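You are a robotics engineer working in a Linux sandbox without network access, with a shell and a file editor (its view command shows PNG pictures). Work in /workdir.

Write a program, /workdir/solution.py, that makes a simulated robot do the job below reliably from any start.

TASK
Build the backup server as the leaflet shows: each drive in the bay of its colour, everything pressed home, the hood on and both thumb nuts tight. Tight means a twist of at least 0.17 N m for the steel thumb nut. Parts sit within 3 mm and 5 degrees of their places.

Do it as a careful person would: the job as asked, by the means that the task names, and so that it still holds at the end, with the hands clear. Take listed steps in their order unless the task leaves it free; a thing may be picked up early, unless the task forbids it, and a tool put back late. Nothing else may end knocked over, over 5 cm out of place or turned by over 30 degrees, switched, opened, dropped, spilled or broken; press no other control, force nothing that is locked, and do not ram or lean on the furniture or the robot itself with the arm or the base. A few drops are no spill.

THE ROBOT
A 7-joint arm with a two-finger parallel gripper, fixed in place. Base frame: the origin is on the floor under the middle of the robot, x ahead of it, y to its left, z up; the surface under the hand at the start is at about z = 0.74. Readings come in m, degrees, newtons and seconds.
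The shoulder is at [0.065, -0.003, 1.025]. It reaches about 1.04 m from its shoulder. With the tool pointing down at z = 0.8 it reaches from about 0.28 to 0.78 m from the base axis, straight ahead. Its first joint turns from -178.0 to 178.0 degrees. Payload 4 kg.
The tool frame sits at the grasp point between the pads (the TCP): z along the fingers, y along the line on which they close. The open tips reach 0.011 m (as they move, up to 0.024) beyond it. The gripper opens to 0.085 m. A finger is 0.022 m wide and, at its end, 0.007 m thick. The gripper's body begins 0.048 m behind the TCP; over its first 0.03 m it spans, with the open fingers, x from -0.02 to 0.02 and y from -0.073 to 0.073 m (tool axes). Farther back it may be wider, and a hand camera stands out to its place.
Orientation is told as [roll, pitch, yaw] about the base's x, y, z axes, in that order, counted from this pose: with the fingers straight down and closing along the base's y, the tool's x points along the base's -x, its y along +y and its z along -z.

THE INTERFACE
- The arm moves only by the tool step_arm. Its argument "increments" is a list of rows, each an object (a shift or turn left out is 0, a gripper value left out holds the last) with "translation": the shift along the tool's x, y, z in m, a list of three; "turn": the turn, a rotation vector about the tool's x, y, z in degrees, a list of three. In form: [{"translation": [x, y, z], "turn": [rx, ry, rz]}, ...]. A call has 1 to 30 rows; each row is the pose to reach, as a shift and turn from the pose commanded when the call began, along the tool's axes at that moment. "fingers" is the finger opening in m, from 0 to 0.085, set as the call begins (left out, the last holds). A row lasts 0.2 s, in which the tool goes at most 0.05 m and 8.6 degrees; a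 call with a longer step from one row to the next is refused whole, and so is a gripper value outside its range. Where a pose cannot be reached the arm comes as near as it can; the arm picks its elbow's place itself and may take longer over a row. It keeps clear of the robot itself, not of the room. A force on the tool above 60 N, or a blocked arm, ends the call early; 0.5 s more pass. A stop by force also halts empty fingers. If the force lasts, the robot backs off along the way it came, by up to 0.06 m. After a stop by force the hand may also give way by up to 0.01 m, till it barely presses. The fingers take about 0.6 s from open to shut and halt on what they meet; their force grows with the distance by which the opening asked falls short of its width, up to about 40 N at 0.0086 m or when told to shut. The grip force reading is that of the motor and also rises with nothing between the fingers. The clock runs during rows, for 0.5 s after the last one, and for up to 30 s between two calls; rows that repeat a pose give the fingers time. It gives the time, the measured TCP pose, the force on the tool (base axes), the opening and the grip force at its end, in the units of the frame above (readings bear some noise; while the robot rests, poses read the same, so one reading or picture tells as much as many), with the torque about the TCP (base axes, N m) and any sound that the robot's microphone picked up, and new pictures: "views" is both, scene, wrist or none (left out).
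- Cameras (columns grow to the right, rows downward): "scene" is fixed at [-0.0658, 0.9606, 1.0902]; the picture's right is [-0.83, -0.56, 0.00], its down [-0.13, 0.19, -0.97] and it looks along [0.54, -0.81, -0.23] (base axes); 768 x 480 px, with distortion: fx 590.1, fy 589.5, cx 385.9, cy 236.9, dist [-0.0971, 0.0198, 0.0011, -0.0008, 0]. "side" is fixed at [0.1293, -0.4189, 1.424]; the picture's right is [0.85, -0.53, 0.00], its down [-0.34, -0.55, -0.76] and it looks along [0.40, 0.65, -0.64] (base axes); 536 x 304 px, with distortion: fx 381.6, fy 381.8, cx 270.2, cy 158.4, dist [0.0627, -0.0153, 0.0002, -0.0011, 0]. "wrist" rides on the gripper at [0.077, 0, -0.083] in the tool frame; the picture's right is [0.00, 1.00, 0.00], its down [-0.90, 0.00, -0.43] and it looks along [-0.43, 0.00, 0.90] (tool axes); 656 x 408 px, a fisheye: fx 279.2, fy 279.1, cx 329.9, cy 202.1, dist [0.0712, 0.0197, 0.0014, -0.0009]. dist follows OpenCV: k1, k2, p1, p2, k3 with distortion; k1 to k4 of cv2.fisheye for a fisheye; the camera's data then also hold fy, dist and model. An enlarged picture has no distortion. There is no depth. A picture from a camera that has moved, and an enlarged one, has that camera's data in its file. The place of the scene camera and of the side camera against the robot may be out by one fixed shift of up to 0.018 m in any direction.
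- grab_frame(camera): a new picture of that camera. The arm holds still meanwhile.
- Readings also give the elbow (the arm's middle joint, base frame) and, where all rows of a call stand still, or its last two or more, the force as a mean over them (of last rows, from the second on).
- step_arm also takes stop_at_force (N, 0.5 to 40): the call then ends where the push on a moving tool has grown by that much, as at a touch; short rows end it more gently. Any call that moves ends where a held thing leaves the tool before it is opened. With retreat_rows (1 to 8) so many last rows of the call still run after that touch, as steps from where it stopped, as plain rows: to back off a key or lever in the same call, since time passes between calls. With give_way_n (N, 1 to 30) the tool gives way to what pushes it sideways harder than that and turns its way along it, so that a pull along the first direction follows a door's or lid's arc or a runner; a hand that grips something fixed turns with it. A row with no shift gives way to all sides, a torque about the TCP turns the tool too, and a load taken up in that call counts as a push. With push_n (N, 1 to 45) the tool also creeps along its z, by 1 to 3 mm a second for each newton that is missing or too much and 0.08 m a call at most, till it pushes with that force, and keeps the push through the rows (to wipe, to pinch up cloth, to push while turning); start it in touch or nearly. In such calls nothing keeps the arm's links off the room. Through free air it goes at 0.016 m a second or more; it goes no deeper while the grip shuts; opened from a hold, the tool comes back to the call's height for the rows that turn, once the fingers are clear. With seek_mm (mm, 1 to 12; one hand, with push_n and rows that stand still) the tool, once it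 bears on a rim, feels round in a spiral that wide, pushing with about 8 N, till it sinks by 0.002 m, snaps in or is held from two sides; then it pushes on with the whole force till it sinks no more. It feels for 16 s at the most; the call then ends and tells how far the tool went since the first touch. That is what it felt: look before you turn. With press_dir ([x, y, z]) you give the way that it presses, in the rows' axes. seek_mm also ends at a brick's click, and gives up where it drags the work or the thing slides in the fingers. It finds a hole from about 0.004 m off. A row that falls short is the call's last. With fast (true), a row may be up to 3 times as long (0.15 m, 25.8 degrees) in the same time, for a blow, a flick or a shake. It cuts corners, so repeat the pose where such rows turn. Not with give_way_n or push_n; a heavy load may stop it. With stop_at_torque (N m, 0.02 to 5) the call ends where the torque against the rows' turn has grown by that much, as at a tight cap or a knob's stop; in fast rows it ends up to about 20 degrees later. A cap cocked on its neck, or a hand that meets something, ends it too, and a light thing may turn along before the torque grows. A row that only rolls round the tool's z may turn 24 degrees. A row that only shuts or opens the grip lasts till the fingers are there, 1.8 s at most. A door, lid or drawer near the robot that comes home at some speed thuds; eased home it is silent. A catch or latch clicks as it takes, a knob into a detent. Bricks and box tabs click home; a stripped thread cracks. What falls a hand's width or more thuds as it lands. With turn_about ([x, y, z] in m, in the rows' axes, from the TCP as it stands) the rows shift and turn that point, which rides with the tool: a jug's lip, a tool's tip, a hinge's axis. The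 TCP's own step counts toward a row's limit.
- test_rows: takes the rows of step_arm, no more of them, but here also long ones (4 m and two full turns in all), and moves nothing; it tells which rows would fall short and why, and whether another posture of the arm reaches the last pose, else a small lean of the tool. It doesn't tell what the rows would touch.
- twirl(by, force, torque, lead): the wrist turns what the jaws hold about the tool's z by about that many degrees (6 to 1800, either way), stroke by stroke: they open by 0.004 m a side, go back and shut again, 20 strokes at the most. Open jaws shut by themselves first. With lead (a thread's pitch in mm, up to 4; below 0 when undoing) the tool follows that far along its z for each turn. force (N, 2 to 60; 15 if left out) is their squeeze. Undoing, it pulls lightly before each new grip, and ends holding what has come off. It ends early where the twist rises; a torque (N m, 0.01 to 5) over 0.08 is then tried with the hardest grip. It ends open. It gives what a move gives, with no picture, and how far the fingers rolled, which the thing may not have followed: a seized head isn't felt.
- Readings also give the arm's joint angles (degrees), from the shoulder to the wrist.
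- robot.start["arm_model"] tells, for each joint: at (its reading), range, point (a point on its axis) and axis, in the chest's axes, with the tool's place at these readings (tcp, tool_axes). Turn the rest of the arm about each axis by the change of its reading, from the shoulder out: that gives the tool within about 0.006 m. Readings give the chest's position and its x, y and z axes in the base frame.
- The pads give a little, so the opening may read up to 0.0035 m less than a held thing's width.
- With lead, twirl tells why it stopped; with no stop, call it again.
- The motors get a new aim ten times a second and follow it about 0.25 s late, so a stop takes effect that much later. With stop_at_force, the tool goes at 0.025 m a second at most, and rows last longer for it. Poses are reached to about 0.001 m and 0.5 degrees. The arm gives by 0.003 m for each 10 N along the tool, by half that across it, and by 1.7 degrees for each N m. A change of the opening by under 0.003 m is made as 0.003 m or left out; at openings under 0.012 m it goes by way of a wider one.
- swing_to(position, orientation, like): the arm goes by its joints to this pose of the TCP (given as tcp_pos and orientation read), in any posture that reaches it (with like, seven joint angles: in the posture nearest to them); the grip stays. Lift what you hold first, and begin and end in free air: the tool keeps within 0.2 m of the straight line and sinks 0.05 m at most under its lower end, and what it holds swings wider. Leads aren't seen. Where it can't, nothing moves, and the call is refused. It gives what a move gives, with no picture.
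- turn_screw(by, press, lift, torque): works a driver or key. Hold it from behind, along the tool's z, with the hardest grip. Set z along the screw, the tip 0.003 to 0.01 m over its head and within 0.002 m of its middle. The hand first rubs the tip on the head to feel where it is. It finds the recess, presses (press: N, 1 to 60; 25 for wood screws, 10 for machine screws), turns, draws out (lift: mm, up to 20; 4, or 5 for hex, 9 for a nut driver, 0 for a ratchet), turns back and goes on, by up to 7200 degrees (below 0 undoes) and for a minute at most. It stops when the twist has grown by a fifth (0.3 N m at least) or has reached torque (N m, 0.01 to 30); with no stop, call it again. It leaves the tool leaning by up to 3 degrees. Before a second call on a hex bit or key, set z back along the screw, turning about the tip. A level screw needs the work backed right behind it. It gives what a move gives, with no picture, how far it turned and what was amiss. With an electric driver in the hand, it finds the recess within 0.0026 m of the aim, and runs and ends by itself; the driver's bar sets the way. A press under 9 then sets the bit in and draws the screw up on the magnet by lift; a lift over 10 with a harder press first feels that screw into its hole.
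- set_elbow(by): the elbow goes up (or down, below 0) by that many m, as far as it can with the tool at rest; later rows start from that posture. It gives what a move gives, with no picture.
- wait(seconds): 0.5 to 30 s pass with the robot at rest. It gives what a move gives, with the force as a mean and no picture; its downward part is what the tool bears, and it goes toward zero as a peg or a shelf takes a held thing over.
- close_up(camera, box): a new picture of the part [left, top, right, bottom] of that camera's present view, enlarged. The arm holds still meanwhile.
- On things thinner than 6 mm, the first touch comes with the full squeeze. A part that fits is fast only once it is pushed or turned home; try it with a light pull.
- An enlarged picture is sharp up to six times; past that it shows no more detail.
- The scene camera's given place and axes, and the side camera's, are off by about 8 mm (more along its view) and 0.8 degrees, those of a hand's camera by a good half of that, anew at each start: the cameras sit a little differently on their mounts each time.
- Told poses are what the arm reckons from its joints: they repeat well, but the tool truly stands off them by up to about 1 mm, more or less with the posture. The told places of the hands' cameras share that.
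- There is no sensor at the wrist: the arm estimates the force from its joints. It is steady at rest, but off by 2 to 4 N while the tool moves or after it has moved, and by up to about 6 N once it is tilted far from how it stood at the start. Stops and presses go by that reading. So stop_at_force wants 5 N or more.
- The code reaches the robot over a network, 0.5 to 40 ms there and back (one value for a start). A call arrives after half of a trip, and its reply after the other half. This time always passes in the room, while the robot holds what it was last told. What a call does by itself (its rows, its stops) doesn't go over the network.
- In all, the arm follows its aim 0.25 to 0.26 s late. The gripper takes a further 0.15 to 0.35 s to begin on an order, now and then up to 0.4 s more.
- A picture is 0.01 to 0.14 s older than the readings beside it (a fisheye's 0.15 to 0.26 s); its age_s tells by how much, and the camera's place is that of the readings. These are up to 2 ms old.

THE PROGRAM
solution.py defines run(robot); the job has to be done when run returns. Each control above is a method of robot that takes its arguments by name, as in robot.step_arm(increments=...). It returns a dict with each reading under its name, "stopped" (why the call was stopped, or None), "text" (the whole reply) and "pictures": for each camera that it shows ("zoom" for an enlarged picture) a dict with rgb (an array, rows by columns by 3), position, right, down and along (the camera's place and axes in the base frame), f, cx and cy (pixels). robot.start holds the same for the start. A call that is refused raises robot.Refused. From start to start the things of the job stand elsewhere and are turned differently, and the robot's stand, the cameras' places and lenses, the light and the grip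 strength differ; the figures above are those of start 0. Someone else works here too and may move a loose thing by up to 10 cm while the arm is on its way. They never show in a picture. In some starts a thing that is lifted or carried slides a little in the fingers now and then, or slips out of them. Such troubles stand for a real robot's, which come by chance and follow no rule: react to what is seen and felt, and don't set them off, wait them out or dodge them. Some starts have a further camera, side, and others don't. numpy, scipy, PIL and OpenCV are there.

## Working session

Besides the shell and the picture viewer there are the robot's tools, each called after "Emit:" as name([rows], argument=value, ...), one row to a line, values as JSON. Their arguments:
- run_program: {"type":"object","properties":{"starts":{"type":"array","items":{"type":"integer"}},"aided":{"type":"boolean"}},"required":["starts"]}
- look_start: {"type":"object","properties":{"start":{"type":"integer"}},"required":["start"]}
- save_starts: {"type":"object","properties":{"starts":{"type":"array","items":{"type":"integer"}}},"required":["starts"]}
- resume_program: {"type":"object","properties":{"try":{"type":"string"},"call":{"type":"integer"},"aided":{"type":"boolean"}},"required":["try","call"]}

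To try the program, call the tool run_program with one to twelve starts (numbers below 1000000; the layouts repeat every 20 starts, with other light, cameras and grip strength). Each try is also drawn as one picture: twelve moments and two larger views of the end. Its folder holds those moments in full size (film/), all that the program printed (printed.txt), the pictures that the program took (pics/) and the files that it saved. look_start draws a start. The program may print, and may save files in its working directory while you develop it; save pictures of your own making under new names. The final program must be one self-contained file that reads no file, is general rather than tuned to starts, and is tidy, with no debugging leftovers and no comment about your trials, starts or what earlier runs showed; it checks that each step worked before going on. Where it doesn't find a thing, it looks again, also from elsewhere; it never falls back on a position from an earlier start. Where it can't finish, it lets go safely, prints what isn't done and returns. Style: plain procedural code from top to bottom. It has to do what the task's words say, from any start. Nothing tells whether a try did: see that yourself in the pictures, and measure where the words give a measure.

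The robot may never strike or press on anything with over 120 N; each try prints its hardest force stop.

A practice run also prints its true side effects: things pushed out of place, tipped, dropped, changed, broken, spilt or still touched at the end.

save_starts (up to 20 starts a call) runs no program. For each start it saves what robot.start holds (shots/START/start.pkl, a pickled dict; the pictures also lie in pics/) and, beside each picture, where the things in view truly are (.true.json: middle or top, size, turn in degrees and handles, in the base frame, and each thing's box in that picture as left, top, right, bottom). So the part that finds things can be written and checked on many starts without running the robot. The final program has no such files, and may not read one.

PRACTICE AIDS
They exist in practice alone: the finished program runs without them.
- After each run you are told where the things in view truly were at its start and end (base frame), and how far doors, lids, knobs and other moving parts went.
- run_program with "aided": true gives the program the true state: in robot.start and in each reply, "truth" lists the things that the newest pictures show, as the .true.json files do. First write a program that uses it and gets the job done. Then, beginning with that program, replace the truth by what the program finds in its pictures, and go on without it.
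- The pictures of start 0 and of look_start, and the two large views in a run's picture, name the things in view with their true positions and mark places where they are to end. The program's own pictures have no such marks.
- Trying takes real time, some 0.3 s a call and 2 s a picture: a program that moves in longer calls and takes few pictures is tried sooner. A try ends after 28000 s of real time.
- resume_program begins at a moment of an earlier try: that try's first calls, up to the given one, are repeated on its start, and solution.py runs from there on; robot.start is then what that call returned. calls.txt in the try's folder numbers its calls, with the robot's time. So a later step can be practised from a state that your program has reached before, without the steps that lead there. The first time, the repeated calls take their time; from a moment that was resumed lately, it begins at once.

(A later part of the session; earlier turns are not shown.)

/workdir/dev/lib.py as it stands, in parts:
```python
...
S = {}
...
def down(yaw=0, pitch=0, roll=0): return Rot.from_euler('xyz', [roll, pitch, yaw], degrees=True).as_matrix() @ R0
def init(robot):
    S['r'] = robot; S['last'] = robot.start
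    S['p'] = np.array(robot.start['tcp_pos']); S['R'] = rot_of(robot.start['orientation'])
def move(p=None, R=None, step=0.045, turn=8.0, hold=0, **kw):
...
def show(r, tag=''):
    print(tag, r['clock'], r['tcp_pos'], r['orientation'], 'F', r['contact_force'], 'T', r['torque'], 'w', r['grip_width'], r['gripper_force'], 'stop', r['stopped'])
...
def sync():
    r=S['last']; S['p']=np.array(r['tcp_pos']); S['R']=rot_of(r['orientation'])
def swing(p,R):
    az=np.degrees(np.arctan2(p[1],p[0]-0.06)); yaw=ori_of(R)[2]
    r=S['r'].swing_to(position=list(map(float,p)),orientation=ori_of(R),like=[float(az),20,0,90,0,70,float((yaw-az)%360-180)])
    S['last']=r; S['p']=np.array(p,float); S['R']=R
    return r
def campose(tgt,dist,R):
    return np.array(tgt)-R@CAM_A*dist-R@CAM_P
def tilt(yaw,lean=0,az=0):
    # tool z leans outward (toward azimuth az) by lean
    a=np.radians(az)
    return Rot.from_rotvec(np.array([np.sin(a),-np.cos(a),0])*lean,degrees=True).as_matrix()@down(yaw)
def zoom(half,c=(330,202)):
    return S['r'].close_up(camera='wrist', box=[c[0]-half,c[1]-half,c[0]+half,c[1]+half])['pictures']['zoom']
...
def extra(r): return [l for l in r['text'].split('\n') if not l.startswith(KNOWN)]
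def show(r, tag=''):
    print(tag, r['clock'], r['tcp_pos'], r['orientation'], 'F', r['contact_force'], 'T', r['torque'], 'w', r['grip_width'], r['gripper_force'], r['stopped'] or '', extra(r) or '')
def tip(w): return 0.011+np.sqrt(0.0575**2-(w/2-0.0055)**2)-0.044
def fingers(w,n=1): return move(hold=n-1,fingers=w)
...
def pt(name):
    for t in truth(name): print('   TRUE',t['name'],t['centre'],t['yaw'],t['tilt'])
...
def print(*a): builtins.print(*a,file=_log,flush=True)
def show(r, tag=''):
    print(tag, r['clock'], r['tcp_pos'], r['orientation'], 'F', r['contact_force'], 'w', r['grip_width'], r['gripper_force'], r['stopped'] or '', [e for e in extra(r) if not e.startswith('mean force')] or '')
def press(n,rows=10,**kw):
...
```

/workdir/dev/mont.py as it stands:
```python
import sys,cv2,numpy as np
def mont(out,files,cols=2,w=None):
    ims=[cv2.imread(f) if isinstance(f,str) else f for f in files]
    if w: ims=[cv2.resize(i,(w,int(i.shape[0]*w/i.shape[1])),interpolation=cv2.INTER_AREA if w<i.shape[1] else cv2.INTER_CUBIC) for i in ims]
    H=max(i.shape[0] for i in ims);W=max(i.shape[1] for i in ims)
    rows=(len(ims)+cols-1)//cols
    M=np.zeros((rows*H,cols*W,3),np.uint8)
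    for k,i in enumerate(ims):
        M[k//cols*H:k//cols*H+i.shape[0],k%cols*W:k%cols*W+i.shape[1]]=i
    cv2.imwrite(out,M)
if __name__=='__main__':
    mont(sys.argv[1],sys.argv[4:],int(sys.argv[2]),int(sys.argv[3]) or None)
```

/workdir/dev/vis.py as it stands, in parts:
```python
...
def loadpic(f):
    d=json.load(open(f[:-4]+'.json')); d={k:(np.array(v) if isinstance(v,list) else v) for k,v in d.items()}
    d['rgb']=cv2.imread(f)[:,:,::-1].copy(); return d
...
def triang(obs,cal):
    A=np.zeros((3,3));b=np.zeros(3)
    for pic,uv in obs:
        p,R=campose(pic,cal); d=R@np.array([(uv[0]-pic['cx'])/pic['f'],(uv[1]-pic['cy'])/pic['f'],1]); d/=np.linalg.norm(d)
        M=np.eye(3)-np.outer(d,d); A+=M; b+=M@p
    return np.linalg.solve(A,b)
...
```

```bash
cd /workdir; d=$(ls -d runs/* | tail -1); cat $d/log.txt
```

```text
sink shut 74.3 [0.4328, 0.5351, 0.8528] [-7.8, -3.4, 74.3] F [-1.7, -1.0, -1.0] w 0.0 30.9  ['stops so far: 2, the hardest at 77 N']
lift 75.6 [0.4328, 0.5351, 0.8825] [-7.8, -3.4, 74.3] F [-0.7, -0.7, -1.8] w 0.0 31.0  ['stops so far: 2, the hardest at 77 N']
above 82.4 [0.4646, 0.1987, 0.8268] [-0.1, 0.0, 180.0] F [-1.2, 0.6, 1.5] w 0.0 30.7  ['stops so far: 2, the hardest at 77 N']
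goal [0.4645 0.199  0.8146]
touch 84.0 [0.4647, 0.1989, 0.8095] [-0.1, 0.0, 180.0] F [-0.9, -0.1, 2.2] w 0.0 31.7  ['stops so far: 2, the hardest at 77 N']
press 86.5 [0.4651, 0.1987, 0.8018] [-0.2, 0.0, 180.0] F [-9.7, -6.4, 39.6] w 0.0 29.5  ['stops so far: 2, the hardest at 77 N']
press2 89.0 [0.4652, 0.1988, 0.8018] [-0.2, 0.0, 180.0] F [-9.6, -6.4, 39.6] w 0.0 29.6  ['stops so far: 2, the hardest at 77 N']
   TRUE heat sink [0.417, 0.537, 0.764] -14.0 0
open 92.6 [0.4658, 0.1997, 0.8029] [-0.2, 0.0, -180.0] F [-1.9, -1.5, 2.0] w 0.0453 0.0  ['stops so far: 2, the hardest at 77 N']
   TRUE heat sink [0.417, 0.537, 0.764] -14.0 0
stick shut 102.8 [0.4007, -0.105, 0.7984] [0.0, 0.1, 180.0] F [-0.7, -0.3, 0.5] w 0.018 39.8  ['stops so far: 2, the hardest at 77 N']
lift 104.3 [0.4008, -0.1056, 0.8288] [0.0, 0.2, -180.0] F [-1.6, 0.7, -1.2] w 0.018 39.5  ['stops so far: 2, the hardest at 77 N']
above 111.5 [0.4598, 0.138, 0.8483] [0.0, 0.1, -180.0] F [-0.4, -0.4, 0.2] w 0.018 40.0  ['stops so far: 2, the hardest at 77 N']
goal [0.4593 0.1382 0.8284]
touch 113.2 [0.4604, 0.1394, 0.8348] [-0.3, 0.6, -179.9] F [0.9, 1.3, -2.4] w 0.018 39.4 stopped in row 6: the force on the tool changed by as much as was asked; the commanded pose now lies on the row's line, as far along as the tool got ['stops so far: 2, the hardest at 77 N', "stopped in row 6: the force on the tool changed by as much as was asked; the commanded pose now lies on the row's line, as far along as the tool got"]
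press 115.7 [0.4608, 0.1402, 0.8279] [-0.3, 0.5, -179.8] F [-7.0, 0.0, 38.7] w 0.018 39.6  ['heard: snap', 'stops so far: 2, the hardest at 77 N']
press2 118.2 [0.4609, 0.1402, 0.8279] [-0.3, 0.5, -179.9] F [-7.1, -0.1, 38.9] w 0.018 40.1  ['stops so far: 2, the hardest at 77 N']
   TRUE boot stick [0.46, 0.14, 0.8] -90.0 0
open 120.5 [0.4617, 0.1398, 0.8277] [-0.4, 0.6, -179.9] F [-0.9, 0.0, 1.5] w 0.0267 0.1  ['stops so far: 2, the hardest at 77 N']
   TRUE boot stick [0.46, 0.14, 0.8] -90.0 0
fan shut 127.8 [0.3824, 0.2179, 0.8102] [0.2, 0.0, -176.2] F [-0.6, -0.8, 1.6] w 0.0201 40.0  ['stops so far: 2, the hardest at 77 N']
lift 129.1 [0.3822, 0.2181, 0.8403] [0.1, 0.0, -176.2] F [0.0, -1.5, -1.4] w 0.0201 39.7  ['stops so far: 2, the hardest at 77 N']
above 134.9 [0.5287, 0.1584, 0.8662] [0.2, -0.1, 179.7] F [-0.4, -1.3, -0.3] w 0.0201 39.7  ['stops so far: 2, the hardest at 77 N']
goal [0.5285 0.1586 0.8403]
touch 136.5 [0.5286, 0.1594, 0.8528] [0.0, -0.1, 179.8] F [0.7, 0.7, -1.8] w 0.0201 39.8 stopped in row 5: the force on the tool changed by as much as was asked; the commanded pose now lies on the row's line, as far along as the tool got ['stops so far: 2, the hardest at 77 N', "stopped in row 5: the force on the tool changed by as much as was asked; the commanded pose now lies on the row's line, as far along as the tool got"]
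press 139.0 [0.5284, 0.1602, 0.8401] [-0.1, 0.2, 179.9] F [-12.0, -1.8, 39.3] w 0.0201 39.6  ['stops so far: 2, the hardest at 77 N']
press2 141.6 [0.5285, 0.1602, 0.84] [-0.1, 0.2, 179.9] F [-12.0, -1.7, 39.4] w 0.0201 40.3  ['stops so far: 2, the hardest at 77 N']
   TRUE cooling fan [0.529, 0.16, 0.808] -90.0 0
open 144.3 [0.5286, 0.1602, 0.8401] [-0.1, 0.2, 179.9] F [-0.2, -1.2, 1.7] w 0.0276 0.1  ['stops so far: 2, the hardest at 77 N']
   TRUE cooling fan [0.529, 0.16, 0.808] -90.0 0
filter shut 152.3 [0.3994, -0.0345, 0.8269] [0.0, 0.0, 179.9] F [-0.9, -1.2, 1.1] w 0.0059 38.6  ['stops so far: 2, the hardest at 77 N']
lift 153.6 [0.4004, -0.0344, 0.8572] [0.0, 0.0, 179.9] F [-1.3, -0.4, -1.1] w 0.0059 38.4  ['stops so far: 2, the hardest at 77 N']
above 159.7 [0.5291, 0.1298, 0.8831] [0.0, 0.0, 179.9] F [-1.9, -0.6, 0.4] w 0.0059 38.3  ['stops so far: 2, the hardest at 77 N']
goal [0.5285 0.1271 0.8574]
touch 161.2 [0.5279, 0.1302, 0.8712] [0.2, -0.3, 179.8] F [-2.0, -2.2, -1.6] w 0.0059 38.3 stopped in row 5: the force on the tool changed by as much as was asked; the commanded pose now lies on the row's line, as far along as the tool got ['stops so far: 2, the hardest at 77 N', "stopped in row 5: the force on the tool changed by as much as was asked; the commanded pose now lies on the row's line, as far along as the tool got"]
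seek 164.6 [0.5277, 0.1296, 0.8573] [0.0, 0.0, -179.7] F [-3.2, -1.9, 1.4] w 0.0059 38.5 stopped in row 10: it sank and bears again, or is held from two sides; the commanded pose is now the measured one ['the tool went since the first touch: [-0.0006, -0.0006, -0.0117]', 'stops so far: 2, the hardest at 77 N', 'stopped in row 10: it sank and bears again, or is held from two sides; the commanded pose is now the measured one']
press2 167.1 [0.528, 0.1299, 0.8568] [-0.1, 0.4, -179.8] F [-13.1, -4.4, 40.6] w 0.0059 38.9  ['stops so far: 2, the hardest at 77 N']
   TRUE dust filter [0.529, 0.13, 0.815] -90.0 0
open 169.8 [0.5283, 0.13, 0.8568] [0.1, -0.1, -179.7] F [-0.5, -0.1, 0.2] w 0.0139 0.0  ['stops so far: 2, the hardest at 77 N']
   TRUE dust filter [0.529, 0.13, 0.816] -90.0 1
blue disk shut 177.2 [0.5442, -0.0432, 0.847] [-0.1, -0.3, 179.9] F [-0.9, -0.7, 1.6] w 0.0152 40.1  ['stops so far: 2, the hardest at 77 N']
lift 178.6 [0.5443, -0.0436, 0.8769] [-0.1, -0.3, 179.9] F [-1.5, -1.5, -2.9] w 0.0149 39.3  ['stops so far: 2, the hardest at 77 N']
above 183.1 [0.5387, 0.1952, 0.9132] [-0.1, -0.3, 179.9] F [-1.2, -1.0, -1.5] w 0.0149 39.5  ['stops so far: 2, the hardest at 77 N']
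goal [0.5385 0.195  0.8775]
touch 185.9 [0.5377, 0.1957, 0.8784] [-0.2, -0.3, 179.9] F [-1.7, 0.7, 0.1] w 0.0149 40.0 stopped in row 11: the force on the tool changed by as much as was asked; the commanded pose now lies on the row's line, as far along as the tool got ['stops so far: 2, the hardest at 77 N', "stopped in row 11: the force on the tool changed by as much as was asked; the commanded pose now lies on the row's line, as far along as the tool got"]
press 188.4 [0.5374, 0.1963, 0.877] [-0.2, -0.2, 179.9] F [-12.7, -2.8, 38.4] w 0.0149 39.6  ['heard: snap', 'stops so far: 2, the hardest at 77 N']
press2 190.9 [0.5375, 0.1964, 0.877] [-0.2, -0.1, 179.9] F [-12.6, -2.9, 38.3] w 0.0149 39.9  ['stops so far: 2, the hardest at 77 N']
   TRUE blue disk drive [0.539, 0.196, 0.828] -90.0 0
open 194.4 [0.5373, 0.1964, 0.877] [-0.1, -0.1, 179.9] F [-1.0, -0.2, 0.3] w 0.0232 0.0  ['stops so far: 2, the hardest at 77 N']
   TRUE blue disk drive [0.539, 0.196, 0.828] -90.0 0
green disk shut 201.5 [0.5449, 0.05, 0.8471] [0.1, -0.4, 180.0] F [-1.7, 0.6, 1.2] w 0.0149 39.6  ['stops so far: 2, the hardest at 77 N']
lift 202.8 [0.5452, 0.0491, 0.8776] [0.1, -0.4, 179.9] F [-1.2, 0.4, -3.5] w 0.0149 39.9  ['stops so far: 2, the hardest at 77 N']
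above 207.0 [0.5412, 0.2307, 0.9139] [-0.2, 0.0, 179.9] F [0.2, -1.7, -0.5] w 0.0 29.8  ['stops so far: 2, the hardest at 77 N']
goal [0.5385 0.2285 0.8775]
touch 209.7 [0.5414, 0.2307, 0.8721] [-0.2, 0.0, 179.9] F [-0.4, -1.6, 3.0] w 0.0 29.4  ['stops so far: 2, the hardest at 77 N']
seek 218.5 [0.5438, 0.2429, 0.8296] [9.4, 0.5, 179.3] F [-3.0, 0.6, 4.3] w 0.0 29.7 stopped in row 10: it sank and bears again, or is held from two sides; the commanded pose is now the measured one ['the tool went since the first touch: [0.002, 0.0116, -0.0275]', 'stops so far: 2, the hardest at 77 N', 'stopped in row 10: it sank and bears again, or is held from two sides; the commanded pose is now the measured one']
press2 221.0 [0.5439, 0.2426, 0.8293] [8.7, 0.6, 179.5] F [-13.1, -0.2, 40.1] w 0.0 29.4  ['stops so far: 2, the hardest at 77 N']
   TRUE green disk drive [0.547, 0.044, 0.798] -90.0 8
open 223.9 [0.5441, 0.2471, 0.8316] [9.2, 0.3, 179.7] F [-1.7, 5.4, 2.5] w 0.0223 0.1  ['stops so far: 2, the hardest at 77 N']
   TRUE green disk drive [0.547, 0.044, 0.798] -90.0 8
```

View /workdir/v/a.png

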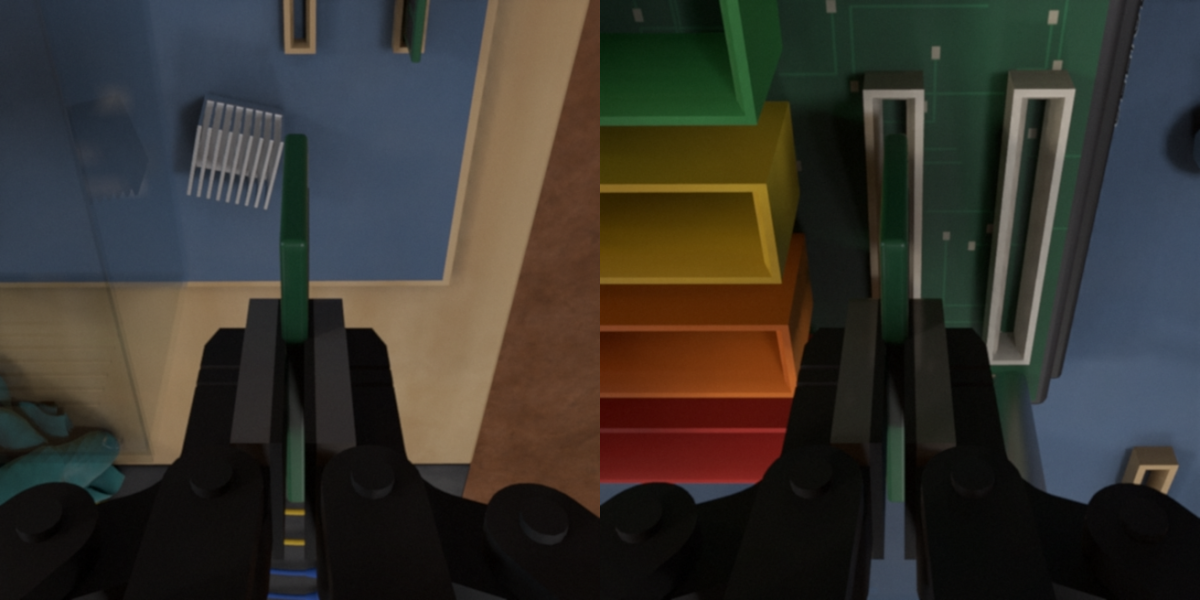

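View /workdir/runs/010_start0/film.png

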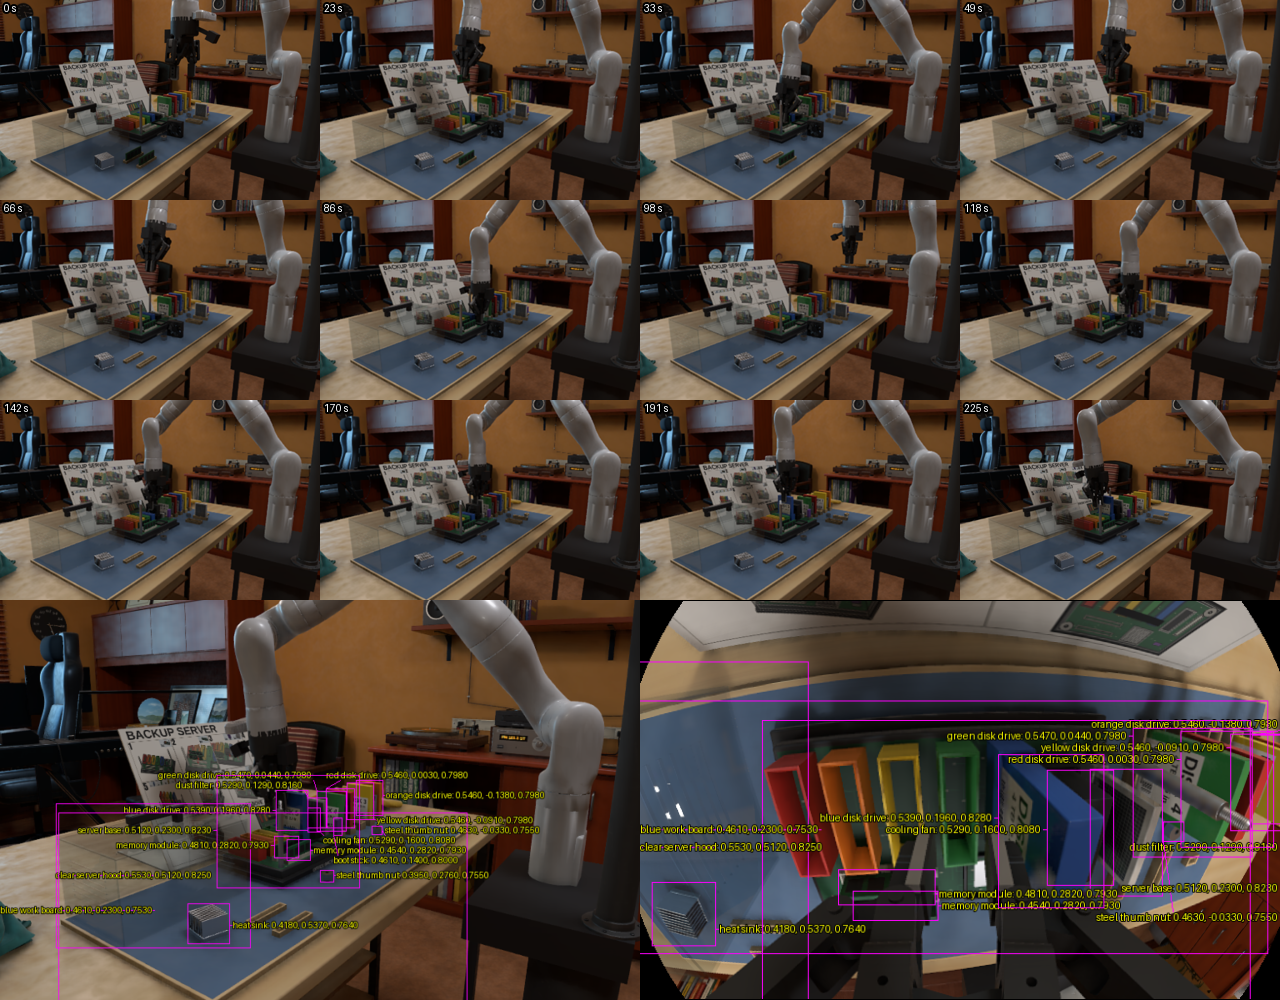

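```bash
cd /workdir; d=$(ls -d runs/* | tail -1); sed -n '92,109p' $d/calls.txt; ls $d/film
```

```text
92 132.4 s step_arm
93 134.9 s step_arm
94 134.9 s close_up
95 136.5 s step_arm
96 139.0 s step_arm
97 141.6 s step_arm
98 141.6 s grab_frame
99 142.3 s step_arm
100 144.3 s step_arm
101 145.2 s step_arm
102 145.2 s grab_frame
103 146.7 s step_arm
104 148.5 s step_arm
105 149.8 s step_arm
106 151.2 s step_arm
107 152.3 s step_arm
108 153.6 s step_arm
109 154.9 s step_arm
00_0s.png
01_23s.png
02_33s.png
03_49s.png
04_66s.png
05_86s.png
06_98s.png
07_118s.png
08_142s.png
09_170s.png
10_191s.png
11_225s.png
```

```bash
cd /workdir; cat > dev/e1.py <<'E'
def run(robot):
    init(robot)
    swing([0.45,0.3,1.1],down(180))
    def look(T,d,yaw,lean,az,half):
        R=tilt(yaw,lean,az); r=move(campose(T,d,R),R,hold=1); zoom(half); print(r['tcp_pos'],r['orientation'])
    H=[0.53,0.513,0.85]
    look(H,0.3,180,25,0,135); look(H,0.3,180,65,0,135); look(H,0.3,110,20,90,135)
    move([0.45,0.3,1.1],down(180))
    look([0.446,0.336,0.86],0.2,180,70,0,60)
    look([0.51,0.23,0.77],0.27,180,65,0,140)
    move([0.4,0.2,1.1],down(180))
    look([0.48,-0.04,0.78],0.32,180,25,0,130); look([0.48,-0.04,0.78],0.32,180,55,0,130); look([0.48,-0.04,0.78],0.32,100,0,0,130)
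    move([0.4,0.2,1.1],down(180))
    look([0.36,0.45,0.76],0.24,180,25,0,70);look([0.36,0.45,0.76],0.26,110,0,0,70)
E
cat dev/lib.py dev/e1.py > solution.py
```

```text
(no output)
```

Emit:
run_program(starts=[0])

```text
start 0: the program ran to its end; ended at 45 s after 24 calls; force stops 0; side effects: none; picture: runs/011_start0/film.png
truly, at the start (base frame, m): cooling fan middle [0.382, 0.218, 0.778], turned -86.0 degrees; dust filter middle [0.4, -0.035, 0.785], turned -90.0 degrees; clear server hood middle [0.53, 0.513, 0.825], turned -90.0 degrees; memory module middle [0.385, 0.45, 0.763], turned -90.0 degrees; memory module middle [0.335, 0.45, 0.763], turned -90.0 degrees; heat sink middle [0.417, 0.537, 0.764], turned -14.0 degrees; boot stick middle [0.4, -0.105, 0.77], turned -90.0 degrees; red disk drive middle [0.545, 0.003, 0.798], turned -90.0 degrees; orange disk drive middle [0.545, -0.138, 0.798], turned -90.0 degrees; yellow disk drive middle [0.545, -0.091, 0.798], turned -90.0 degrees; green disk drive middle [0.545, 0.05, 0.798], turned -90.0 degrees; blue disk drive middle [0.545, -0.044, 0.798], turned -90.0 degrees; steel thumb nut middle [0.394, 0.276, 0.755], turned -66.0 degrees; steel thumb nut middle [0.462, -0.033, 0.755], turned -135.0 degrees; blue work board middle [0.46, 0.23, 0.753], turned -90.0 degrees; server base middle [0.51, 0.23, 0.823], turned -90.0 degrees
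truly, at the end (base frame, m): cooling fan middle [0.382, 0.218, 0.778], turned -86.0 degrees; dust filter middle [0.4, -0.035, 0.785], turned -90.0 degrees; clear server hood middle [0.53, 0.513, 0.825], turned -90.0 degrees; memory module middle [0.385, 0.45, 0.763], turned -90.0 degrees; memory module middle [0.335, 0.45, 0.763], turned -90.0 degrees; heat sink middle [0.417, 0.537, 0.764], turned -14.0 degrees; boot stick middle [0.4, -0.105, 0.77], turned -90.0 degrees; red disk drive middle [0.545, 0.003, 0.798], turned -90.0 degrees; orange disk drive middle [0.545, -0.138, 0.798], turned -90.0 degrees; yellow disk drive middle [0.545, -0.091, 0.798], turned -90.0 degrees; green disk drive middle [0.545, 0.05, 0.798], turned -90.0 degrees; blue disk drive middle [0.545, -0.044, 0.798], turned -90.0 degrees; steel thumb nut middle [0.394, 0.276, 0.755], turned -66.0 degrees; steel thumb nut middle [0.462, -0.033, 0.755], turned -135.0 degrees; server base middle [0.51, 0.23, 0.823], turned -90.0 degrees; blue work board middle [0.46, 0.23, 0.753], turned -90.0 degrees
```

```bash
cd /workdir; d=$(ls -d runs/* | tail -1); cat $d/log.txt; f=($(ls $d/pics/*zoom.png)); python3 dev/mont.py v/a.png 2 0 ${f[0]} ${f[1]} ${f[2]} ${f[3]} ${f[4]} ${f[6]}; python3 -c "
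import cv2,numpy as np
a=cv2.imread('v/a.png'); cv2.imwrite('v/a.png',np.clip((a/255)**.75*300,0,255).astype(np.uint8))"
```

```text
[0.4984, 0.5125, 1.042] [0.0, 25.1, 179.8]
[0.3816, 0.5127, 0.9762] [-0.5, 65.2, 179.6]
[0.5476, 0.4025, 1.0096] [-7.2, -18.6, 111.4]
[0.3574, 0.3362, 0.9018] [-0.3, 70.2, 179.8]
[0.3666, 0.2954, 0.8909] [0.2, 68.0, -179.8]
[0.4481, -0.0395, 0.9932] [-0.2, 24.9, -179.9]
[0.3975, -0.0395, 0.971] [0.3, 39.5, -179.8]
[0.4916, -0.0996, 0.9858] [0.2, -0.3, 100.1]
[0.3275, 0.4496, 0.8933] [0.0, 24.7, 179.9]
[0.3729, 0.4172, 0.9134] [-0.2, -0.1, 110.1]
```

View /workdir/v/a.png

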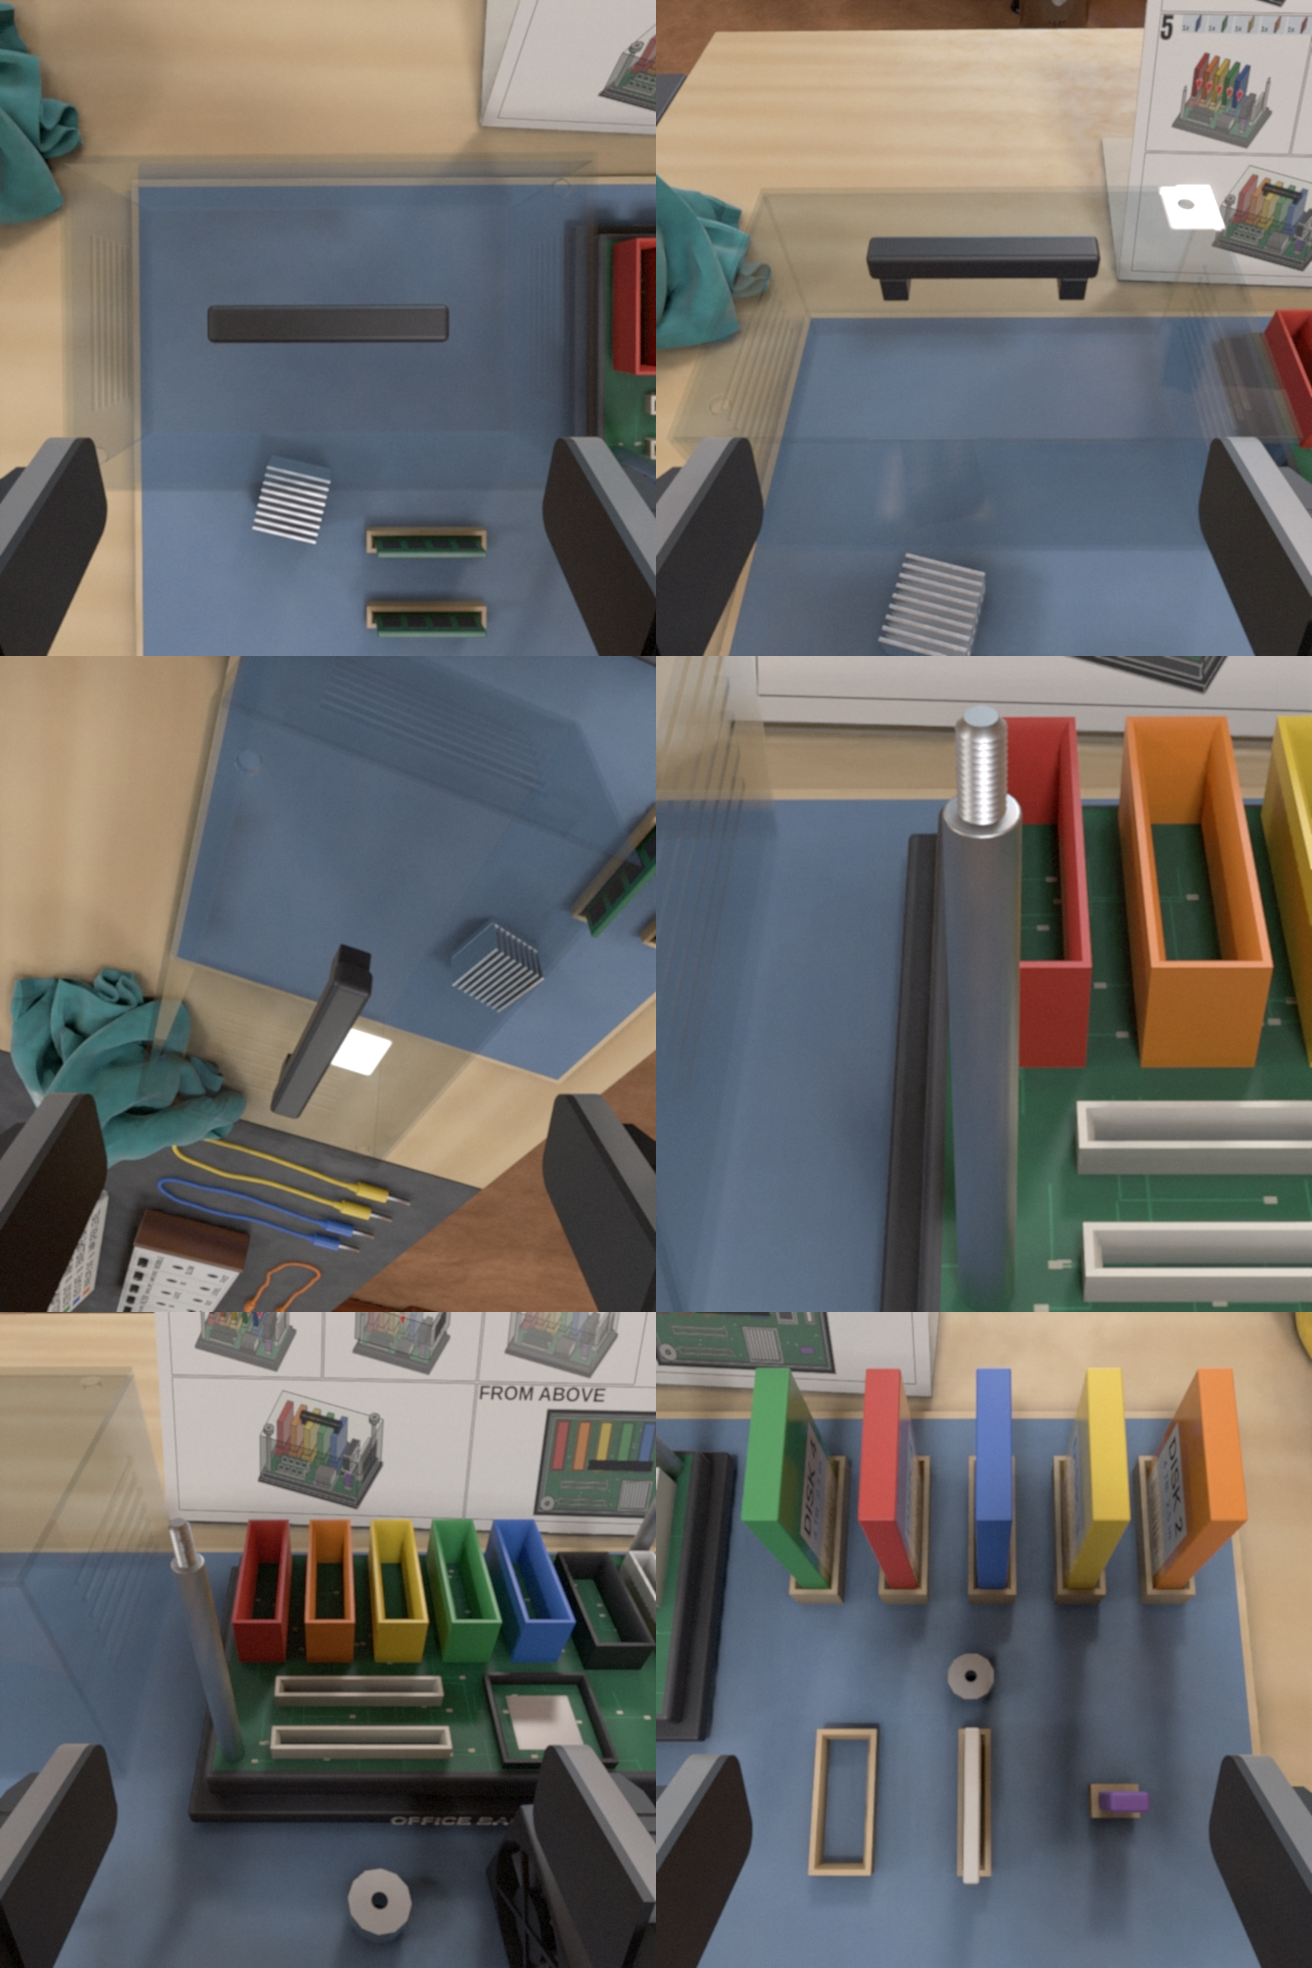

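```bash
cd /workdir; cat > dev/m4.py <<'E'
import sys; sys.path.insert(0,'dev')
from vis import *
P=[loadpic(f) for f in sorted(glob.glob('runs/011_start0/pics/*zoom.png'))]
cal=np.array([1.4,-.15,.07,-11.66,-6.09,.3])/1000
def T(n,o,obs): print(n,np.round((triang([(P[i],uv) for i,uv in obs],cal)-o)*1000,1))
H=[.53,.513,.748]; B=[.51,.23,.748]
T('handle far left',H,[(0,(207,306)),(1,(867-656,238))])
T('handle near right',H,[(0,(449,342)),(1,(1099-656,258))])
T('hood far left top',H,[(0,(63,155)),(1,(760-656,188))])
T('hole far',H,[(0,(561,186)),(1,(1186-656,204)),(2,(248,761-656))])
for n,uv,x in [('bar bottom',(980-656,278),-7),('leg foot L',(881-656,299),-6),('leg foot L in',(908-656,299),-6),('leg top',(877-656,279),-6),('near top edge',(900-656,438),-77),('near bottom',(900-656,548),-77)]:
    p,R=campose(P[1],cal); pic=P[1]; d=R@np.array([(uv[0]-pic['cx'])/pic['f'],(uv[1]-pic['cy'])/pic['f'],1]); print(n,np.round((p+d*(H[0]+x/1000-p[0])/d[0]-H)*1000,1))
T('stud top',B,[(3,(981-656,716-656)),(4,(177,1523-1312))])
for n,uv,x in [('stud top',(981-656,716-656),-64),('shoulder L',(943-656,815-656),-64),('shoulder R',(1021-656,815-656),-64),('stud L',(956-656,760-656),-64),('stud R',(1008-656,760-656),-64)]:
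    p,R=campose(P[3],cal); pic=P[3]; d=R@np.array([(uv[0]-pic['cx'])/pic['f'],(uv[1]-pic['cy'])/pic['f'],1]); print(n,np.round((p+d*(B[0]+x/1000-p[0])/d[0]-B)*1000,1))
for n,uv,x in [('ledge',(300,1797-1312),-81),('bottom',(300,1820-1312),-81),('block top',(300,1772-1312),-74.5)]:
    p,R=campose(P[4],cal); pic=P[4]; d=R@np.array([(uv[0]-pic['cx'])/pic['f'],(uv[1]-pic['cy'])/pic['f'],1]); print(n,np.round((p+d*(B[0]+x/1000-p[0])/d[0]-B)*1000,1))
from mont import mont
mont('v/a.png',[P[i]['rgb'][:,:,::-1] for i in (5,7,8,9)],2)
E
python3 dev/m4.py
cat > dev/e1.py <<'E'
B=np.array([0.51,0.23,0.748])
def press(n,rows=10,**kw):
    d=S['R'].T@[0,0,-1]
    r=S['r'].step_arm(increments=[{}]*rows,push_n=n,press_dir=d.tolist(),**kw); S['last']=r; return r
def job(name,src,dst,Rs,R,w,depth,openw,rise,err=(0,0,0),seek=None,hi=1.04,n=40,**kw):
    offs=-Rs[:,2]*tip(w)+[0,0,-depth]
    off=-R[:,2]*tip(w)+[0,0,-depth]
    src=np.array(src); dst=np.array(dst)
    move([*S['p'][:2],hi]); move([*(src+offs)[:2],hi],Rs,fingers=openw)
    move(src+offs+[0,0,0.03]); move(src+offs,step=0.015,hold=1)
    show(fingers(0.0),name+' shut')
    show(move(S['p']+[0,0,0.03],step=0.01),'lift')
    show(move([*S['p'][:2],hi]),'up'); zoom(110,(330,210))
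    show(move([*(dst+off)[:2],hi],R),'over'); show(move(dst+off+err+[0,0,rise+0.008],hold=2),'above'); zoom(150,(330,200))
    print('goal',np.round(dst+off,4))
    show(move(dst+off+err-[0,0,0.005],step=0.004,stop_at_force=6),'touch')
    if seek: show(press(n,seek_mm=seek),'seek')
    show(press(n,**kw),'press')
    pt(name)
    sync(); show(move(S['p']),'relax')
    if 'nut' in name: return
    show(fingers(w+0.008),'open')
    sync(); move(S['p']+[0,0,0.06]); pt(name)
def run(robot):
    init(robot)
    swing([0.4,0.35,1.05],down(150))
    job('sink',[0.417,0.537,0.780],B+[-0.0455,-0.031,0.062],tilt(166,15,-14),tilt(90,15,-90),0.04,0.018,0.06,0.005,give_way_n=3)
    job('hood',[0.53,0.513,0.902],B+[0,0,0.164],down(90),down(90),0.014,0.016,0.04,0.02,hi=1.09,n=15)
    job('nut',[0.394,0.276,0.763],B+[-0.064,0.106,0.158],down(189),down(189),0.024,0.011,0.04,0.008,n=6,hi=1.0)
    for k in range(3):
        r=robot.twirl(by=1800,force=15,torque=0.25,lead=1.0); S['last']=r; show(r,'twirl'); print(r['torque']); pt('nut'); zoom(80,(330,230))
        if r['stopped']: break
E
cat dev/lib.py dev/e1.py > solution.py
```

```text
handle far left [  7.6  51.1 151.2]
handle near right [ -7.6 -50.1 153.7]
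hood far left top [ 78.5 123.8 123.8]
hole far [  62.3 -108.   125.5]
bar bottom [ -7.    1.8 140.8]
leg foot L [ -6.   48.1 125.8]
leg foot L in [ -6.   35.5 125.8]
leg top [ -6.   48.  139.2]
near top edge [-77.   32.9 123.2]
near bottom [-77.   47.6  -2.9]
stud top [-63.7 105.8 151.6]
stud top [-64.  105.9 152.8]
shoulder L [-64.  110.6 138.2]
shoulder R [-64.  101.1 138.2]
stud L [-64.  108.8 146.5]
stud R [-64.  102.7 146.5]
ledge [-81.   76.6  23.1]
bottom [-81.   77.4   0.8]
block top [-74.5  76.5  32.5]
```

Emit:
run_program(starts=[0], aided=true)

```text
start 0: the program ran to its end; ended at 77 s after 55 calls; force stops 1, the hardest at 66 N; side effects: bs hood is still touched; picture: runs/012_start0/film.png
truly, at the start (base frame, m): cooling fan middle [0.382, 0.218, 0.778], turned -86.0 degrees; dust filter middle [0.4, -0.035, 0.785], turned -90.0 degrees; clear server hood middle [0.53, 0.513, 0.825], turned -90.0 degrees; memory module middle [0.385, 0.45, 0.763], turned -90.0 degrees; memory module middle [0.335, 0.45, 0.763], turned -90.0 degrees; heat sink middle [0.417, 0.537, 0.764], turned -14.0 degrees; boot stick middle [0.4, -0.105, 0.77], turned -90.0 degrees; red disk drive middle [0.545, 0.003, 0.798], turned -90.0 degrees; orange disk drive middle [0.545, -0.138, 0.798], turned -90.0 degrees; yellow disk drive middle [0.545, -0.091, 0.798], turned -90.0 degrees; green disk drive middle [0.545, 0.05, 0.798], turned -90.0 degrees; blue disk drive middle [0.545, -0.044, 0.798], turned -90.0 degrees; steel thumb nut middle [0.394, 0.276, 0.755], turned -66.0 degrees; steel thumb nut middle [0.462, -0.033, 0.755], turned -135.0 degrees; blue work board middle [0.46, 0.23, 0.753], turned -90.0 degrees; server base middle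 [0.51, 0.23, 0.823], turned -90.0 degrees
truly, at the end (base frame, m): cooling fan middle [0.382, 0.218, 0.778], turned -86.0 degrees; dust filter middle [0.4, -0.035, 0.785], turned -90.0 degrees; clear server hood middle [0.51, 0.26, 0.853], turned -87.0 degrees; memory module middle [0.385, 0.45, 0.763], turned -90.0 degrees; memory module middle [0.335, 0.45, 0.763], turned -90.0 degrees; heat sink middle [0.462, 0.193, 0.794], turned -87.0 degrees; boot stick middle [0.4, -0.105, 0.77], turned -90.0 degrees; red disk drive middle [0.545, 0.003, 0.798], turned -90.0 degrees; orange disk drive middle [0.545, -0.138, 0.798], turned -90.0 degrees; yellow disk drive middle [0.545, -0.091, 0.798], turned -90.0 degrees; green disk drive middle [0.545, 0.05, 0.798], turned -90.0 degrees; blue disk drive middle [0.545, -0.044, 0.798], turned -90.0 degrees; steel thumb nut middle [0.394, 0.276, 0.755], turned -66.0 degrees; steel thumb nut middle [0.462, -0.033, 0.755], turned -135.0 degrees; server base middle [0.506, 0.225, 0.823], turned -88.0 degrees; blue work board middle [0.46, 0.23, 0.753], turned -90.0 degrees
```

```bash
cd /workdir; d=$(ls -d runs/* | tail -1); cat $d/log.txt | cut -c1-420
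```

```text
sink shut 17.6 [0.4111, 0.5381, 0.7844] [0.1, 15.1, 165.8] F [-1.3, -1.5, 1.7] w 0.04 39.3  
lift 18.9 [0.4115, 0.5387, 0.8144] [0.1, 15.1, 165.8] F [0.1, -1.1, -0.8] w 0.04 40.0  
up 20.6 [0.4111, 0.5382, 1.0394] [0.2, 15.0, 165.8] F [0.7, -1.1, -0.5] w 0.04 39.4  
over 23.2 [0.4644, 0.2044, 1.0404] [0.1, 15.0, 90.1] F [-1.0, -0.8, -0.4] w 0.04 39.5  
above 25.1 [0.4647, 0.2044, 0.8266] [0.0, 15.0, 90.1] F [-0.7, -0.5, -0.6] w 0.04 39.7  
goal [0.4645 0.2049 0.8139]
touch 26.7 [0.4649, 0.2057, 0.8156] [0.0, 15.1, 90.1] F [-0.8, -0.4, 1.8] w 0.04 39.8 stopped in row 5: the force on the tool changed by as much as was asked; the commanded pose now lies on the row's line, as far along as the tool got ["stopped in row 5: the force on the tool changed by as much as was asked; the commanded pose now lies on the row's line, as far along as the tool got"]
press 29.2 [0.465, 0.2061, 0.8089] [-0.2, 15.2, 90.3] F [-3.4, -1.5, 36.6] w 0.04 39.8  ['heard: snap']
   TRUE heat sink [0.465, 0.2, 0.794] -90.0 0
relax 30.0 [0.4651, 0.2061, 0.8089] [-0.1, 15.2, 90.3] F [-3.4, -1.5, 36.6] w 0.04 39.3  
open 31.3 [0.4624, 0.2061, 0.808] [0.1, 15.3, 90.4] F [-3.7, -0.9, 0.6] w 0.0477 0.0  
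   TRUE heat sink [0.465, 0.2, 0.794] -90.0 0
hood shut 43.1 [0.5284, 0.5081, 0.9166] [-0.3, 4.3, 90.0] F [-0.2, -2.5, 0.7] w 0.0161 39.8  
lift 44.1 [0.5271, 0.5078, 0.926] [-0.6, 4.2, 90.1] F [0.7, -1.7, -6.2] w 0.0161 39.5  ['out of reach, approached as far as the arm can: row 2 (row 2: joint 4 at its end (1 is at the shoulder); short by 0.005 m and 0.0 degrees)']
up 45.8 [0.5268, 0.507, 0.9356] [-0.6, 3.7, 90.0] F [0.2, -1.1, -5.5] w 0.0161 39.8  ['out of reach, approached as far as the arm can: row 1 (row 1: joint 4 at its end (1 is at the shoulder); short by 0.031 m and 0.0 degrees)']
over 48.7 [0.5096, 0.2293, 1.0915] [0.2, 0.4, 89.9] F [-1.6, -0.7, -5.4] w 0.0161 39.7  
above 50.4 [0.5094, 0.2347, 0.9542] [0.0, -0.6, 90.8] F [-0.4, 6.9, 6.3] w 0.0161 39.3  
goal [0.51   0.23   0.9205]
touch 51.5 [0.5094, 0.2355, 0.9532] [0.4, -0.6, 91.0] F [-1.1, 1.5, -5.0] w 0.0161 39.0 stopped in row 3: the force on the tool changed by as much as was asked; the commanded pose now lies on the row's line, as far along as the tool got ["stopped in row 3: the force on the tool changed by as much as was asked; the commanded pose now lies on the row's line, as far along as the tool got"]
press 54.1 [0.5107, 0.2405, 0.9486] [0.3, -0.2, 91.3] F [0.1, 7.8, 9.6] w 0.0161 39.7  
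   TRUE clear server hood [0.508, 0.253, 0.866] -89.0 2
relax 54.8 [0.5107, 0.2405, 0.9486] [0.3, -0.2, 91.3] F [0.0, 7.7, 9.5] w 0.0161 39.4  
open 56.8 [0.5113, 0.2402, 0.9488] [0.6, 0.0, 91.3] F [0.6, 0.6, 0.3] w 0.0223 0.7  
   TRUE clear server hood [0.51, 0.26, 0.854] -88.0 7
nut shut 65.4 [0.4089, 0.2831, 0.8084] [-1.6, 8.6, -172.0] F [-0.7, -1.2, 1.5] w 0.0 28.3  ['stops so far: 1, the hardest at 66 N']
lift 66.8 [0.4093, 0.2825, 0.8377] [-1.6, 8.3, -171.9] F [-0.2, -0.3, -1.8] w 0.0 28.7  ['stops so far: 1, the hardest at 66 N']
up 68.1 [0.4138, 0.2824, 1.0001] [-1.7, 8.3, -171.9] F [-1.1, -0.4, -1.1] w 0.0 28.5  ['stops so far: 1, the hardest at 66 N']
over 69.0 [0.4464, 0.3362, 0.9999] [-0.1, 0.0, -171.2] F [-0.3, -1.7, 0.3] w 0.0 28.7  ['stops so far: 1, the hardest at 66 N']
above 70.3 [0.4465, 0.3368, 0.9348] [-0.2, -0.1, -171.1] F [-0.6, -0.5, 1.0] w 0.0 29.0  ['stops so far: 1, the hardest at 66 N']
goal [0.446  0.336  0.9191]
touch 71.8 [0.4459, 0.3364, 0.9261] [-0.2, -0.1, -171.1] F [-0.8, -1.1, 4.0] w 0.0 28.5 stopped in row 4: the force on the tool changed by as much as was asked; the commanded pose now lies on the row's line, as far along as the tool got ['stops so far: 1, the hardest at 66 N', "stopped in row 4: the force on the tool changed by as much as was asked; the commanded pose now lies on the row's line, as far along as the t
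press 74.3 [0.446, 0.3365, 0.9261] [-0.2, -0.1, -171.1] F [-0.7, -1.1, 5.8] w 0.0 28.3  ['stops so far: 1, the hardest at 66 N']
   TRUE steel thumb nut [0.394, 0.276, 0.755] -66.0 0
   TRUE steel thumb nut [0.462, -0.033, 0.755] -135.0 0
relax 75.0 [0.446, 0.3365, 0.9261] [-0.2, -0.1, -171.1] F [-0.7, -1.1, 5.8] w 0.0 28.8  ['stops so far: 1, the hardest at 66 N']
twirl 77.1 [0.446, 0.3365, 0.9261] [-0.2, -0.1, -171.1] F [-0.4, -0.9, 3.4] w 0.0 28.9 the jaws are shut, and hold nothing ['stops so far: 1, the hardest at 66 N', 'fingers rolled: 0.0', 'strokes: 0', 'stopped: the jaws are shut, and hold nothing']
[-0.03, 0.12, -0.24]
   TRUE steel thumb nut [0.394, 0.276, 0.755] -66.0 0
   TRUE steel thumb nut [0.462, -0.033, 0.755] -135.0 0
```

```bash
cd /workdir; sed -i "s/if not e.startswith('mean force')/if not e.startswith(('mean force','stopped','stops so'))/; s/r\['stopped'\] or '', \[/(r['stopped'] or '')[:90], [/" dev/lib.py; python3 - <<'E'
s=open('dev/e1.py').read()
s=s[:s.index('def run')]
s=s.replace("sync(); show(move(S['p']),'relax')","show(press(2,give_way_n=2),'relax'); sync()")
s+='''
def run(robot):
    init(robot)
    swing([0.6,0.2,0.98],down(180))
    for k in range(8):
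        r=move(S['p']+[0.02,0,0],step=0.01); print(r['tcp_pos'],r['joint angles'],extra(r)); sync()
        if extra(r): break
    move([0.45,0.3,1.05],down(230))
    job('hood',[0.53,0.513,0.902],B+[0,0,0.170],tilt(270,30,90),tilt(270,30,90),0.016,0.013,0.04,0.016,hi=1.08,n=10,give_way_n=2)
    move(S['p']+[0,0,0.05]); move([0.4,0.2,1.05],down(180))
    job('nut',[0.462,-0.033,0.763],B+[-0.064,0.106,0.158],down(180),down(180),0.024,0.011,0.04,0.008,n=6,hi=1.0,give_way_n=2)
    for k in range(3):
        r=robot.twirl(by=1800,force=15,torque=0.25,lead=1.0); S['last']=r; show(r,'twirl'); print(r['torque']); pt('nut'); zoom(80,(330,230))
        if r['stopped']: break
'''
open('dev/e1.py','w').write(s)
E
cat dev/lib.py dev/e1.py > solution.py
```

```text
(no output)
```

Emit:
run_program(starts=[0], aided=true)

```text
start 0: the program ran to its end; ended at 274 s after 53 calls; force stops 0; side effects: none; picture: runs/013_start0/film.png
truly, at the start (base frame, m): cooling fan middle [0.382, 0.218, 0.778], turned -86.0 degrees; dust filter middle [0.4, -0.035, 0.785], turned -90.0 degrees; clear server hood middle [0.53, 0.513, 0.825], turned -90.0 degrees; memory module middle [0.385, 0.45, 0.763], turned -90.0 degrees; memory module middle [0.335, 0.45, 0.763], turned -90.0 degrees; heat sink middle [0.417, 0.537, 0.764], turned -14.0 degrees; boot stick middle [0.4, -0.105, 0.77], turned -90.0 degrees; red disk drive middle [0.545, 0.003, 0.798], turned -90.0 degrees; orange disk drive middle [0.545, -0.138, 0.798], turned -90.0 degrees; yellow disk drive middle [0.545, -0.091, 0.798], turned -90.0 degrees; green disk drive middle [0.545, 0.05, 0.798], turned -90.0 degrees; blue disk drive middle [0.545, -0.044, 0.798], turned -90.0 degrees;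 steel thumb nut middle [0.394, 0.276, 0.755], turned -66.0 degrees; steel thumb nut middle [0.462, -0.033, 0.755], turned -135.0 degrees; blue work board middle [0.46, 0.23, 0.753], turned -90.0 degrees; server base middle [0.51, 0.23, 0.823], turned -90.0 degrees
truly, at the end (base frame, m): cooling fan middle [0.382, 0.218, 0.778], turned -86.0 degrees; dust filter middle [0.4, -0.035, 0.785], turned -90.0 degrees; clear server hood middle [0.51, 0.23, 0.847], turned -90.0 degrees; memory module middle [0.385, 0.45, 0.763], turned -90.0 degrees; memory module middle [0.335, 0.45, 0.763], turned -90.0 degrees; heat sink middle [0.417, 0.537, 0.764], turned -14.0 degrees; boot stick middle [0.4, -0.105, 0.77], turned -90.0 degrees; red disk drive middle [0.545, 0.003, 0.798], turned -90.0 degrees; orange disk drive middle [0.545, -0.138, 0.798], turned -90.0 degrees; yellow disk drive middle [0.545, -0.091, 0.798], turned -90.0 degrees; green disk drive middle [0.545, 0.05, 0.798], turned -90.0 degrees; blue disk drive middle [0.545, -0.044, 0.798], turned -90.0 degrees; steel thumb nut middle [0.394, 0.276, 0.755], turned -66.0 degrees; steel thumb nut middle [0.449, 0.336, 0.904], turned 64.0 degrees; server base middle [0.51, 0.23, 0.823], turned -90.0 degrees; blue work board middle [0.46, 0.23, 0.753], turned -90.0 degrees
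```

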